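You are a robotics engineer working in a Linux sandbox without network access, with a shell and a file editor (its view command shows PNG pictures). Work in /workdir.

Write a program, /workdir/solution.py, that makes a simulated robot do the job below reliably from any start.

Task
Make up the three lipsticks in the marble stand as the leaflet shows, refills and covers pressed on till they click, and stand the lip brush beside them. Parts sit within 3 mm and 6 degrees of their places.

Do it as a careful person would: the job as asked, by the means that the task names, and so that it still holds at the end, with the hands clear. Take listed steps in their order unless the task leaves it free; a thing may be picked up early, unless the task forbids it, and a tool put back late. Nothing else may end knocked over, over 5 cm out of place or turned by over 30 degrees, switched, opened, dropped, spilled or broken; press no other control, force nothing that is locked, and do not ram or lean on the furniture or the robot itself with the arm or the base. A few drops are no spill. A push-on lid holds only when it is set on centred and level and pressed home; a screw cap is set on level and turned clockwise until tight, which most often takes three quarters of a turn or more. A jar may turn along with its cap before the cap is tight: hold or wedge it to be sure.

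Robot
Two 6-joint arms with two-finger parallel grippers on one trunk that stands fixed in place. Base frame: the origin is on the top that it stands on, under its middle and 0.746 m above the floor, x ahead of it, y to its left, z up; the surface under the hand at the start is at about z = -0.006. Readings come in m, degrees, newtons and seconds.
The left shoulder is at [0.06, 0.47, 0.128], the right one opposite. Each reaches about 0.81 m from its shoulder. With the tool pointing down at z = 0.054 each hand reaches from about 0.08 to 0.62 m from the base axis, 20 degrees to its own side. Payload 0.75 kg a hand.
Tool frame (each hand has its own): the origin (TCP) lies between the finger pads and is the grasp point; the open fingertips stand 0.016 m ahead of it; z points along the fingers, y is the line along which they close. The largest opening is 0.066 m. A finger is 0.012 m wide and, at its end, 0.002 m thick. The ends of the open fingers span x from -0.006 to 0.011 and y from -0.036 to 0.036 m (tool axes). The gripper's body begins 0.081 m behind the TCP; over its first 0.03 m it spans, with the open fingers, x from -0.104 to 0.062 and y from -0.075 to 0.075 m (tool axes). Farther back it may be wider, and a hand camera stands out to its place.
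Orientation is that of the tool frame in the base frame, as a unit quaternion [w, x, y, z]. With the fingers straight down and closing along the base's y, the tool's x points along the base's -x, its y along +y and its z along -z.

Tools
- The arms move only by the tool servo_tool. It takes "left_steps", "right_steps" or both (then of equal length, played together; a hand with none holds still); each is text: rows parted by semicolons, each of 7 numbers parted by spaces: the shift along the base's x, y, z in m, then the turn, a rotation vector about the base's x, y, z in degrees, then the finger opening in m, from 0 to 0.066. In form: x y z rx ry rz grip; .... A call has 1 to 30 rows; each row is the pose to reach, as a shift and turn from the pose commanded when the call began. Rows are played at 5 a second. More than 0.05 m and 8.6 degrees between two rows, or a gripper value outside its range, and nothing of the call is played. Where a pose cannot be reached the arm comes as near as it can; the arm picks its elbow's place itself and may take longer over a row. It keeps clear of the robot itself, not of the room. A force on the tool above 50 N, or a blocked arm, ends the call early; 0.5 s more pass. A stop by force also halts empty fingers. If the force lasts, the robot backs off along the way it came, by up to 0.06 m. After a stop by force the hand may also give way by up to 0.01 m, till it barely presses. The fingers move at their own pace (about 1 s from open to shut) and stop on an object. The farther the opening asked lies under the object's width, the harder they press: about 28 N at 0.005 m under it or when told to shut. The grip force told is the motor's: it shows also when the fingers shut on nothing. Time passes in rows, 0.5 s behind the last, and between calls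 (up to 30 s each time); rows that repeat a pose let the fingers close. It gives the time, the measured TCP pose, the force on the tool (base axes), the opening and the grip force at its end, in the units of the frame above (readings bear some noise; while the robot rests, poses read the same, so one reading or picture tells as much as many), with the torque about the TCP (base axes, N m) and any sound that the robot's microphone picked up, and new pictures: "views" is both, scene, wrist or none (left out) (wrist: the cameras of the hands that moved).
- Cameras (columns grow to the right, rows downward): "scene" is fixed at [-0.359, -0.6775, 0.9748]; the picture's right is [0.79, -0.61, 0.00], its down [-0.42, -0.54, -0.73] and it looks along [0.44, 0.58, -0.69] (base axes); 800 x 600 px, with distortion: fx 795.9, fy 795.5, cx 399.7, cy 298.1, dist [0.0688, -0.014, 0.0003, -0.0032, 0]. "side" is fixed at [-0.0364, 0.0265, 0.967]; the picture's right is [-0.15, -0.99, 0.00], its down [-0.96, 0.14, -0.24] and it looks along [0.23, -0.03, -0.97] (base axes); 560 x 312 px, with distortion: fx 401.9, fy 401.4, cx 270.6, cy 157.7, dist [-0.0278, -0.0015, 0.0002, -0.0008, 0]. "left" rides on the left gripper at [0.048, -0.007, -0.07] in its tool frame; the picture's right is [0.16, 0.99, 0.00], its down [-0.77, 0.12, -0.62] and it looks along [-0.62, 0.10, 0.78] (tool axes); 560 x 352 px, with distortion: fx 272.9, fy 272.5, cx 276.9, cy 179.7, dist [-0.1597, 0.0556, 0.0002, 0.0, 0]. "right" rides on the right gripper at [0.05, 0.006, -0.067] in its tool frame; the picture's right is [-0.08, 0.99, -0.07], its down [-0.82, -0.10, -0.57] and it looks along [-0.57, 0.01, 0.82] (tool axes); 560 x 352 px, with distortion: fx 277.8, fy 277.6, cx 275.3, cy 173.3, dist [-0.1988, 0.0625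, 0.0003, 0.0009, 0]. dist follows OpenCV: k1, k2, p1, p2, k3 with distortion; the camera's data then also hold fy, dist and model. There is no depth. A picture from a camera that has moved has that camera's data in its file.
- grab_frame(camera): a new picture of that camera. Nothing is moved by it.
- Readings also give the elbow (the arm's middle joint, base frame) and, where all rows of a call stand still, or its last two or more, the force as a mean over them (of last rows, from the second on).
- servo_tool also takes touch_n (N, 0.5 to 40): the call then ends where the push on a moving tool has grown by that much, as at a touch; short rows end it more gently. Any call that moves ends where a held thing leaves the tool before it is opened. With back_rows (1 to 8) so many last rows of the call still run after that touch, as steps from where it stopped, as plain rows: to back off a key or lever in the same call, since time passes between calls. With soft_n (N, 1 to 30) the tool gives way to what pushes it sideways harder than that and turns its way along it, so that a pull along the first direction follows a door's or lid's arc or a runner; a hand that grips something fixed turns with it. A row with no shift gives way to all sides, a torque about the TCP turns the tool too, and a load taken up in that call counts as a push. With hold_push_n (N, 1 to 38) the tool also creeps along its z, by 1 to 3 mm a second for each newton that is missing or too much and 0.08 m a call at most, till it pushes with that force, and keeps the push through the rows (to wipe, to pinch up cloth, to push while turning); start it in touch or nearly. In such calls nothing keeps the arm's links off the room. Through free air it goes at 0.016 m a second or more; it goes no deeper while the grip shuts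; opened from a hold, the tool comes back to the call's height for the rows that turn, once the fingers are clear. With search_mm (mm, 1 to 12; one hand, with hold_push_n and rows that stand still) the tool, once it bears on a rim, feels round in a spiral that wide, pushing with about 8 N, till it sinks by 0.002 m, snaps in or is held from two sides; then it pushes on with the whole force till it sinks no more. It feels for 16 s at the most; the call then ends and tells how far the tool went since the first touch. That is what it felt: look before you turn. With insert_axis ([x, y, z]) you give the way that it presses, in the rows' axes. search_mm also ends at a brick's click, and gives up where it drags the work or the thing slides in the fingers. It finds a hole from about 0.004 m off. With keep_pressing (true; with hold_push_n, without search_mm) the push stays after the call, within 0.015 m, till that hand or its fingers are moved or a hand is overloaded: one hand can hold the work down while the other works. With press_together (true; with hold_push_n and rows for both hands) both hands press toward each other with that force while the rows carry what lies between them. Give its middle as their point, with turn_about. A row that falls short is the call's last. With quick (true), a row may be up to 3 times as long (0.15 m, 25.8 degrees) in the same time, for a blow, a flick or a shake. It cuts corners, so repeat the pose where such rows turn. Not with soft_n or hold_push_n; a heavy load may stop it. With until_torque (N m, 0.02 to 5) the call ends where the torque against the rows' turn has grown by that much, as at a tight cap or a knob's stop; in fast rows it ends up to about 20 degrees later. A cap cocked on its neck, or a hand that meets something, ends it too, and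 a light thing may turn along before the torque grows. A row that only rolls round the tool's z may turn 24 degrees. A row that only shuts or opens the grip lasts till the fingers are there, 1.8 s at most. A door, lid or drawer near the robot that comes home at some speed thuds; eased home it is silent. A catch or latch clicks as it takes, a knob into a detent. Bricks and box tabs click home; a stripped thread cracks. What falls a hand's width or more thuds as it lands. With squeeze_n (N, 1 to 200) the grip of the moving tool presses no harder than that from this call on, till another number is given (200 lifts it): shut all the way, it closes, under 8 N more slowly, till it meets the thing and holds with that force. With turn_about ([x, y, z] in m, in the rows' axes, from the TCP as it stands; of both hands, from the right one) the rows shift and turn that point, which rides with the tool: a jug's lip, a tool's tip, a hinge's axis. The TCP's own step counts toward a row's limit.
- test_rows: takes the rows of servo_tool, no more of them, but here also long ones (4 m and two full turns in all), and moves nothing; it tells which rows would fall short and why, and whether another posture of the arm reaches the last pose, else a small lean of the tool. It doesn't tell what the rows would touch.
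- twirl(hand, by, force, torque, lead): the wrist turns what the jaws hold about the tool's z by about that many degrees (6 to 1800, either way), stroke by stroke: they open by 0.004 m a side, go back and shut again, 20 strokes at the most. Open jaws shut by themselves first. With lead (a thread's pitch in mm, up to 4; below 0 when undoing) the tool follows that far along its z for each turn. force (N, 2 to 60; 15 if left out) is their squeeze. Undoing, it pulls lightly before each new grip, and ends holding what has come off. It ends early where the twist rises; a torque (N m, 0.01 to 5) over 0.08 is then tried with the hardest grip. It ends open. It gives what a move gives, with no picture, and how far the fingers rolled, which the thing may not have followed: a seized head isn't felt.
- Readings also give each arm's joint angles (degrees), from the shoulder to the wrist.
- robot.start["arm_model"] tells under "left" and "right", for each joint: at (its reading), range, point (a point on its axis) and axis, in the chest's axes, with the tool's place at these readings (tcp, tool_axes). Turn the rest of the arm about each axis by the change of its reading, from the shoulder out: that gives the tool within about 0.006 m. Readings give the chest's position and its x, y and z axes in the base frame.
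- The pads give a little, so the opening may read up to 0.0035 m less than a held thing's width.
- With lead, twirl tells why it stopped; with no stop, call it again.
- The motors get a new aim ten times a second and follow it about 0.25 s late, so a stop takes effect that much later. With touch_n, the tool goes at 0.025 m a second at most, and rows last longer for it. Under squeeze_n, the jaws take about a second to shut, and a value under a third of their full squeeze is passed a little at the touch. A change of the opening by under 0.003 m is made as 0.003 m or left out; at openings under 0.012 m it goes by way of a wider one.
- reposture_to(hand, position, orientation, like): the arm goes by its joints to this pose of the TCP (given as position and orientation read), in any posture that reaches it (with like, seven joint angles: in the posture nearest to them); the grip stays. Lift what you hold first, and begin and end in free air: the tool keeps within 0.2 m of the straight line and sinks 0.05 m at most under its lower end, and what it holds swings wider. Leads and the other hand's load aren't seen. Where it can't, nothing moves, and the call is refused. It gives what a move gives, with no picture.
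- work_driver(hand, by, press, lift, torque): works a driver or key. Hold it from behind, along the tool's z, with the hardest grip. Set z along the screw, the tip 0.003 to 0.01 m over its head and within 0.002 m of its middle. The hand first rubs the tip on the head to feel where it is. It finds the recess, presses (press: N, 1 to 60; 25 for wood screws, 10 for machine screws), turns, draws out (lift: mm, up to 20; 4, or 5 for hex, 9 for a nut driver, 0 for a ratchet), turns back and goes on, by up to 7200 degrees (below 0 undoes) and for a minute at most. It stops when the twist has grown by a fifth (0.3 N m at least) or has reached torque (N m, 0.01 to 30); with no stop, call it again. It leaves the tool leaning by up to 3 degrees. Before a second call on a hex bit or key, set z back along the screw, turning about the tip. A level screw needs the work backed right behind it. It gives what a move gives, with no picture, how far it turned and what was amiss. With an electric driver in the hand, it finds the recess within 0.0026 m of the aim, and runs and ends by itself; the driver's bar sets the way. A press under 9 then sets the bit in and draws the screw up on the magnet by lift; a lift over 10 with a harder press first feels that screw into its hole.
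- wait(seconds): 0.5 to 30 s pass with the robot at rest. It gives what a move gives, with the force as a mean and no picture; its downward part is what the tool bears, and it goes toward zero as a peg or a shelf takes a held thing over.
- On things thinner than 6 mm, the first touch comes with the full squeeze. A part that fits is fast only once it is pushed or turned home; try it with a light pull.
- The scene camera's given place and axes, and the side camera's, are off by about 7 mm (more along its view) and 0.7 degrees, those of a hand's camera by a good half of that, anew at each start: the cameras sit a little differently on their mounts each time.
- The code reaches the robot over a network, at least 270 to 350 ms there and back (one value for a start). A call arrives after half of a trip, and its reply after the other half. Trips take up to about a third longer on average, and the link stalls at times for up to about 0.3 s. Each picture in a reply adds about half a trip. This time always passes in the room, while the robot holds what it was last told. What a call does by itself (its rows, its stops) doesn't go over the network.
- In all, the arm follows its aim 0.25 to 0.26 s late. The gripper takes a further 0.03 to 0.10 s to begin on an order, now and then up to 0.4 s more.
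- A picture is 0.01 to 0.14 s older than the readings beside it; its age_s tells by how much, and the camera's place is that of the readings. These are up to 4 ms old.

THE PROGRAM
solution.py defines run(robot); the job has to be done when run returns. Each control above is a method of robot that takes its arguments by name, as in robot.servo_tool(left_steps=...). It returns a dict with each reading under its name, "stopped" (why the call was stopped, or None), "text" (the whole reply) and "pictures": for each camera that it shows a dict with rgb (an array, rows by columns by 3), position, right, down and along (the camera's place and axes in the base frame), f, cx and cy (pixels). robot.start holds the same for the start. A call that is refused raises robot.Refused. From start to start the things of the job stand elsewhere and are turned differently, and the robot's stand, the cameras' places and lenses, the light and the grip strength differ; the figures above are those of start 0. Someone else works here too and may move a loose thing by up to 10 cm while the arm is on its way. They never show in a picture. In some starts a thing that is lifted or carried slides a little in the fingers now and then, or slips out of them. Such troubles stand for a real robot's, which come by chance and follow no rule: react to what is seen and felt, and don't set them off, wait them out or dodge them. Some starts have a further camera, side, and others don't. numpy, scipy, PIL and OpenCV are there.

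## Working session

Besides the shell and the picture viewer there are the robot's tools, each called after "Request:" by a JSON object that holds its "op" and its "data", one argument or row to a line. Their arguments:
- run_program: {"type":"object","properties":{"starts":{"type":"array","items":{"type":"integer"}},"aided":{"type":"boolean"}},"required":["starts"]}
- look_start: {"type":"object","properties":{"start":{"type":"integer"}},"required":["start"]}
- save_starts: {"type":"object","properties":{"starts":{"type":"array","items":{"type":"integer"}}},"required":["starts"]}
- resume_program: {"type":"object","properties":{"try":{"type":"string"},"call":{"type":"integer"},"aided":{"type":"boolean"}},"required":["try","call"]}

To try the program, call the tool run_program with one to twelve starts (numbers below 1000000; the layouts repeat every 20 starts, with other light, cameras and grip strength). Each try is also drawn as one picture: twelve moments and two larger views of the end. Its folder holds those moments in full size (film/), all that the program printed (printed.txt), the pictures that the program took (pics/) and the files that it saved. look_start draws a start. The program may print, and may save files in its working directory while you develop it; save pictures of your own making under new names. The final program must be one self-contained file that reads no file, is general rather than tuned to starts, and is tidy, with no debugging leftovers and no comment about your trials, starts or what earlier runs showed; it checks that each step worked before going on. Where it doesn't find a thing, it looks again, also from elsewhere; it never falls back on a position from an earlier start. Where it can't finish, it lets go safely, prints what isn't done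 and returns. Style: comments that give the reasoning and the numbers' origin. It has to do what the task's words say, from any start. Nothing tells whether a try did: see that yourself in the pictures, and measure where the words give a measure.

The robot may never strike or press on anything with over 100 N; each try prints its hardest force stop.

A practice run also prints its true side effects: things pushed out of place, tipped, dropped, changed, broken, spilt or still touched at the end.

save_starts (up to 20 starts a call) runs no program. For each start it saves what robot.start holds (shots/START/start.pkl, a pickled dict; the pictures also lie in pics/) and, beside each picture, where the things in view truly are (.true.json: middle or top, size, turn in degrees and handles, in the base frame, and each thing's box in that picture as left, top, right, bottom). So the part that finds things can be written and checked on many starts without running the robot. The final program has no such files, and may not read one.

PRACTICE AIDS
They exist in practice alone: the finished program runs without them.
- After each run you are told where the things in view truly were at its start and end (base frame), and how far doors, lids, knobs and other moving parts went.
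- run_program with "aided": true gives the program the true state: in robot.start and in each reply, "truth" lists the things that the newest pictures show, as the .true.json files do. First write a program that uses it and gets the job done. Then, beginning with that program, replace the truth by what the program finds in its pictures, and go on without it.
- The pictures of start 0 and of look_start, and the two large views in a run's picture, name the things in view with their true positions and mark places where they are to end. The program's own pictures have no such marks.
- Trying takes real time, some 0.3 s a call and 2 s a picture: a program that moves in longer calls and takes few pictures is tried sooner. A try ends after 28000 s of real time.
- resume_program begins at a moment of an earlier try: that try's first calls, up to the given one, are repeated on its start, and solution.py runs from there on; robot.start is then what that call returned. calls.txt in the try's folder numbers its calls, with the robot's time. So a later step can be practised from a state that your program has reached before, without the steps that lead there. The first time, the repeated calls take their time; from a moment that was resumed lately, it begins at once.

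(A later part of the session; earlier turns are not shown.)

View /workdir/v/b.png

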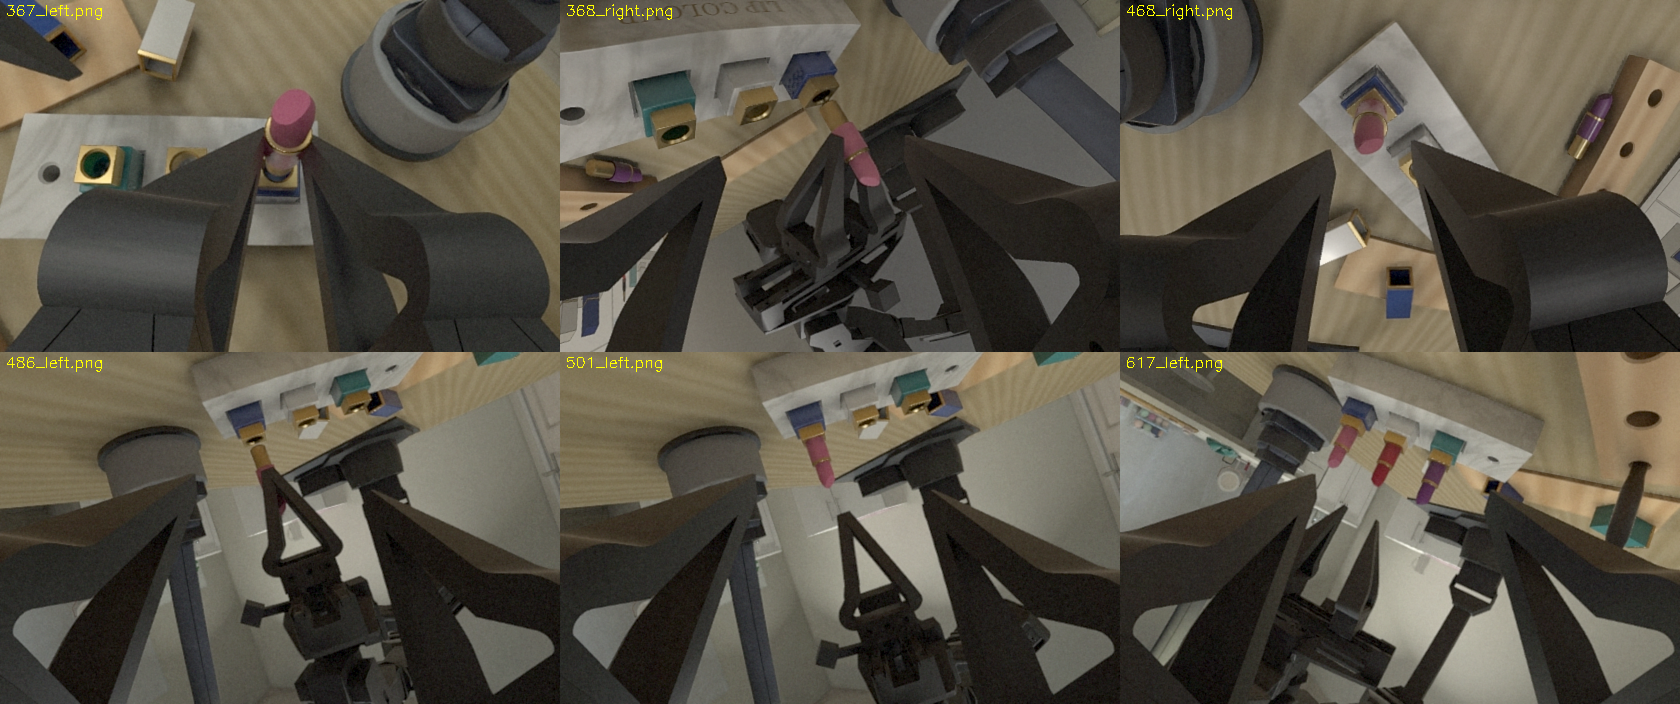

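View /workdir/v/a.png

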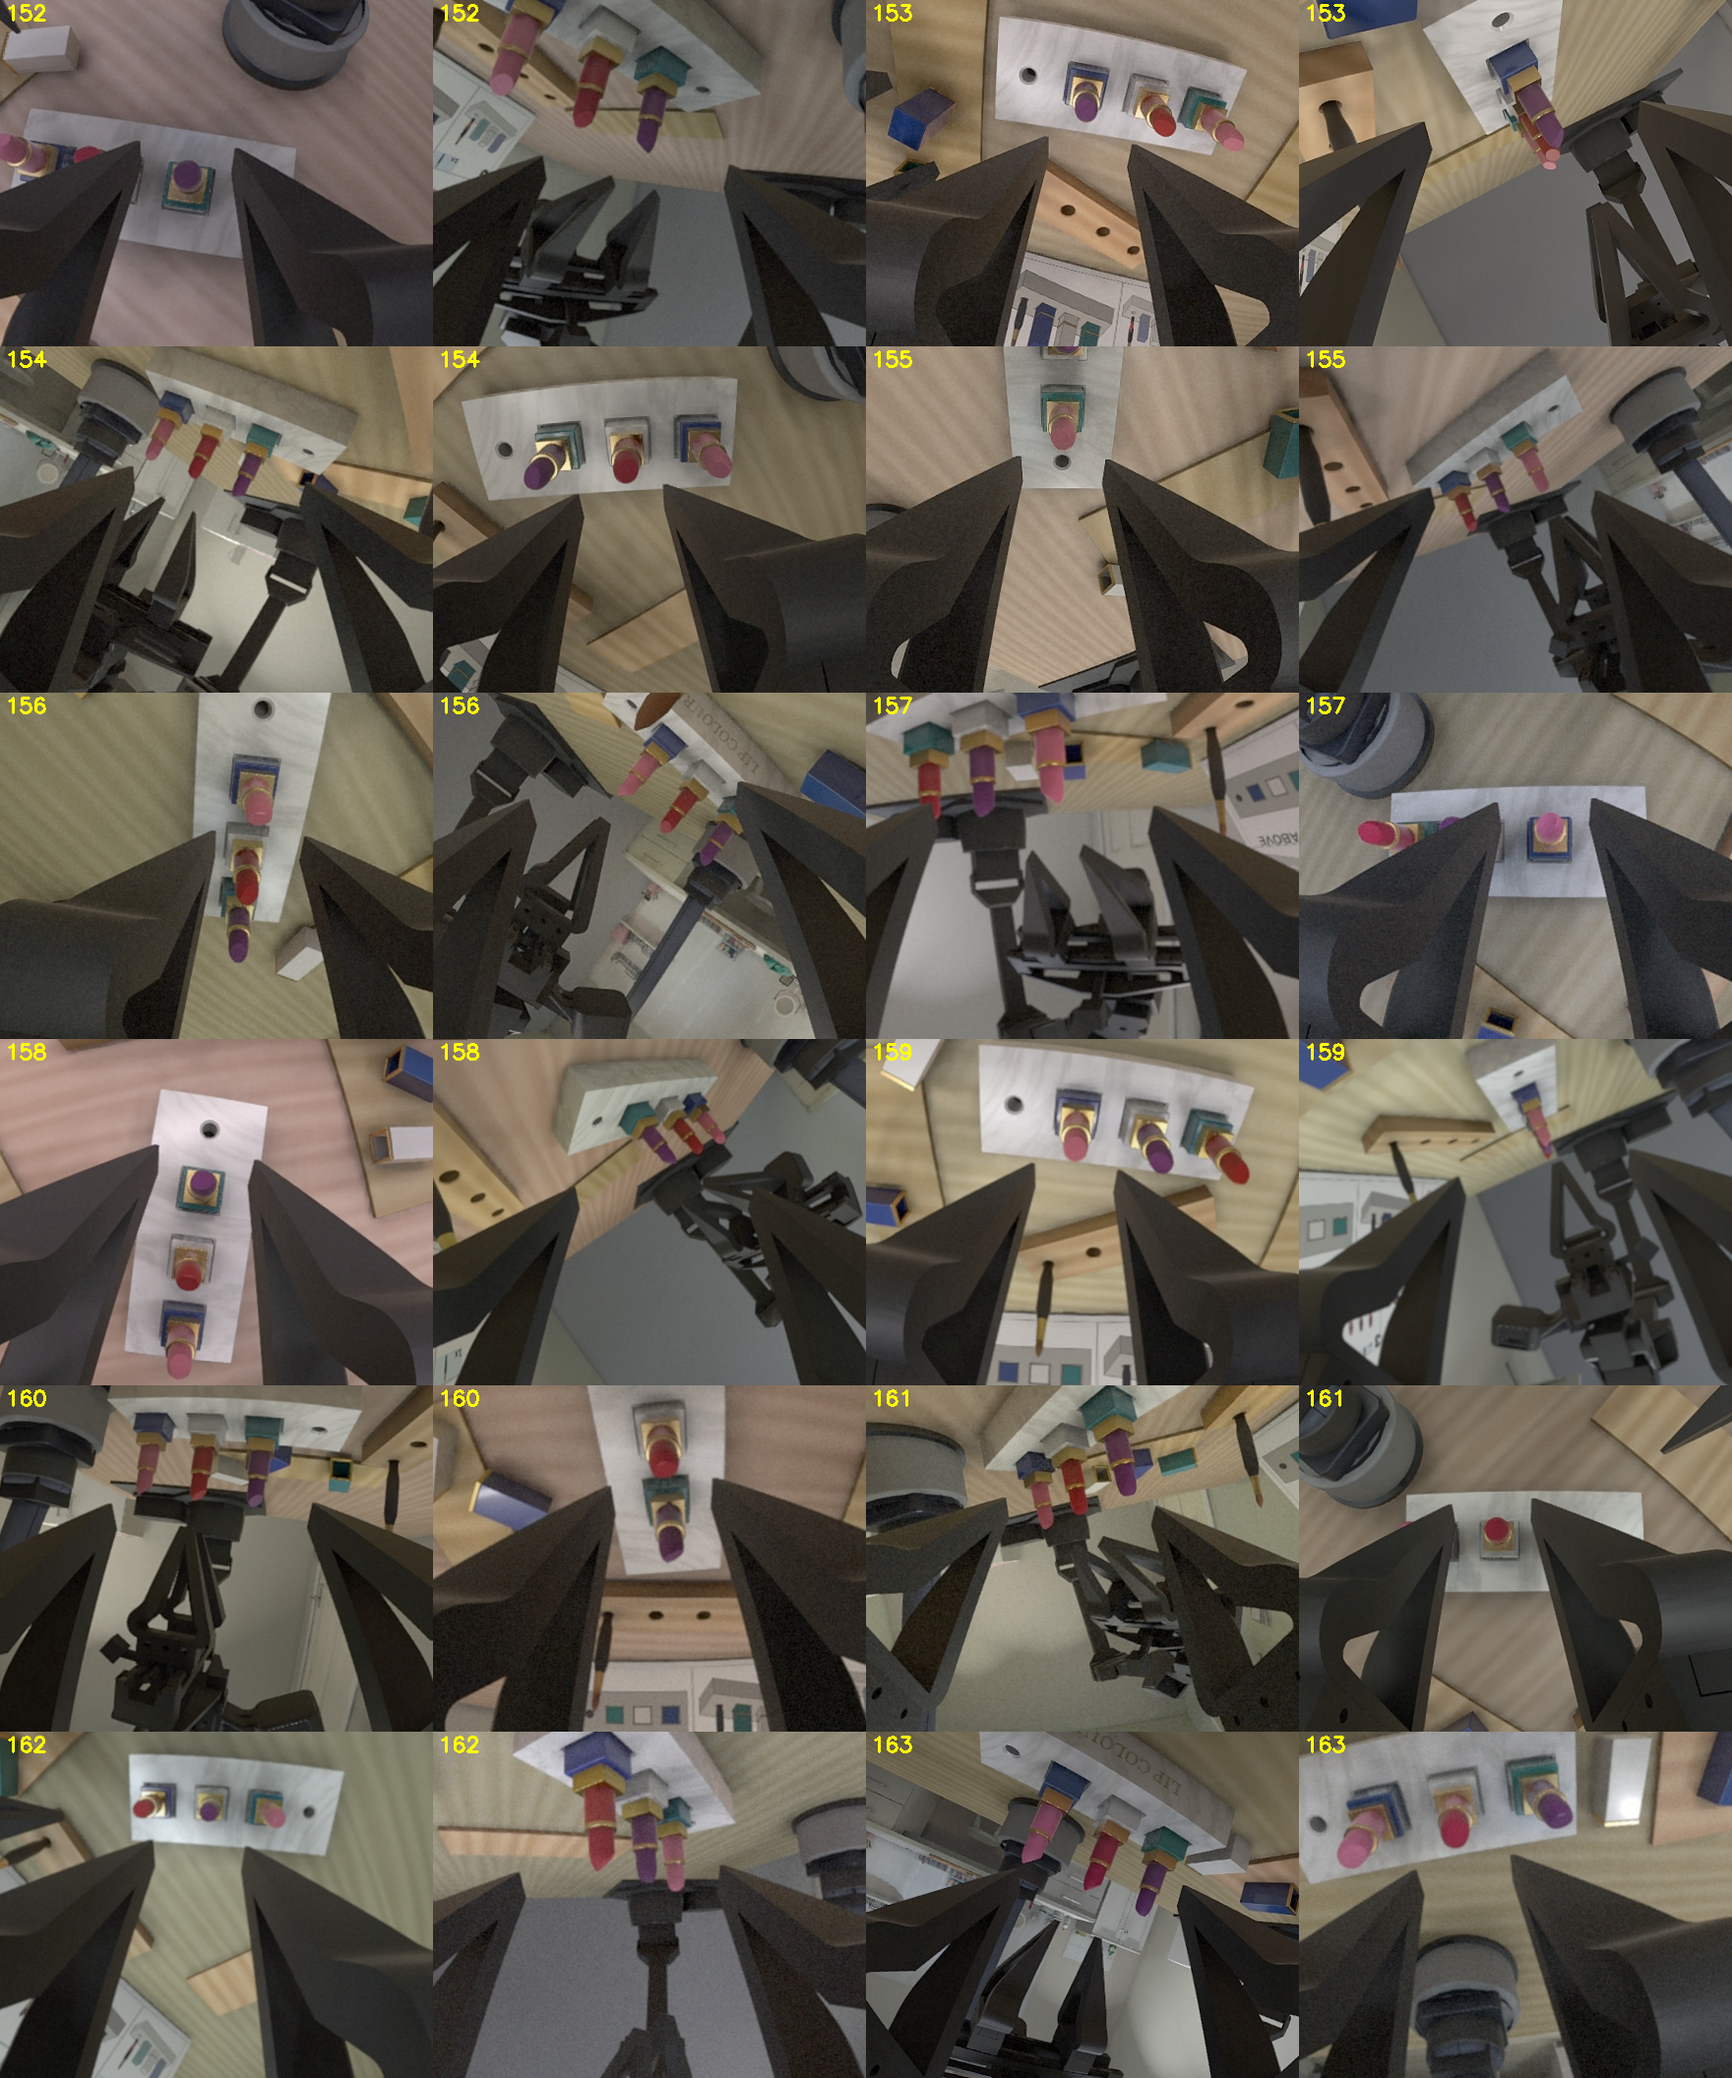

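```bash
cd /workdir; cmp solution.py runs/029_start163/solution.py && echo same-as-tested; sed -n 1,45p solution.py; grep -nE "open\(|pickle|imread|truth|np\.load|TODO|XXX|debug" solution.py; grep -niE "#.*\b(trial|tried|run [0-9]|start [0-9]|earlier run|practice)" solution.py; grep -n "print(" solution.py
```

```text
same-as-tested
"""Make up three lipsticks in the marble stand as the leaflet shows, and stand the lip brush beside them.

The parts need about 1 mm, and the arms' readings are off by far more. So the program
1. finds the stand with a hand camera, and calibrates both arms on pictures of it;
2. finds the parts by fitting their shapes to pictures, and reads the colours off the leaflet;
3. takes the leaflet's steps in order: cases, refills, covers, brush. One hand sets each part
   in by feel while the other hand's camera watches, and presses it till it is heard to click.

Each step checks its outcome and raises Trouble if it failed. The hands then back off, the
table is looked over anew, and the work goes on from what is seen there.

Lengths are in m and angles in radians, unless a comment says otherwise.
"""
import itertools
from collections import Counter
from contextlib import suppress
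from dataclasses import dataclass
from functools import partial

import cv2
import numpy as np
from scipy.ndimage import gaussian_filter, gaussian_filter1d, maximum_filter, maximum_filter1d
from scipy.optimize import least_squares
from scipy.spatial.distance import cdist
from scipy.spatial.transform import Rotation

MM = 1e-3
DEG = np.pi / 180
UP = np.array([0.0, 0.0, 1.0])


class Trouble(Exception):
    """A step did not work out; the message says how."""


# ---------------------------------------------------------------------------
# Poses (4 x 4 matrices)
# ---------------------------------------------------------------------------

def turn(vector):
    return cv2.Rodrigues(np.array(vector, float))[0]


def rot_x(angle):
    return turn([angle, 0, 0])
2230:        print(f"Not in place: {', '.join(undone) or 'all parts'}.")
2232:        print("All parts are in place, but one has popped loose and is not pressed home.")
2234:        print("The three lipsticks are made up, and the brush stands beside them.")
2246:            print(f"Setback: {trouble}.")
```

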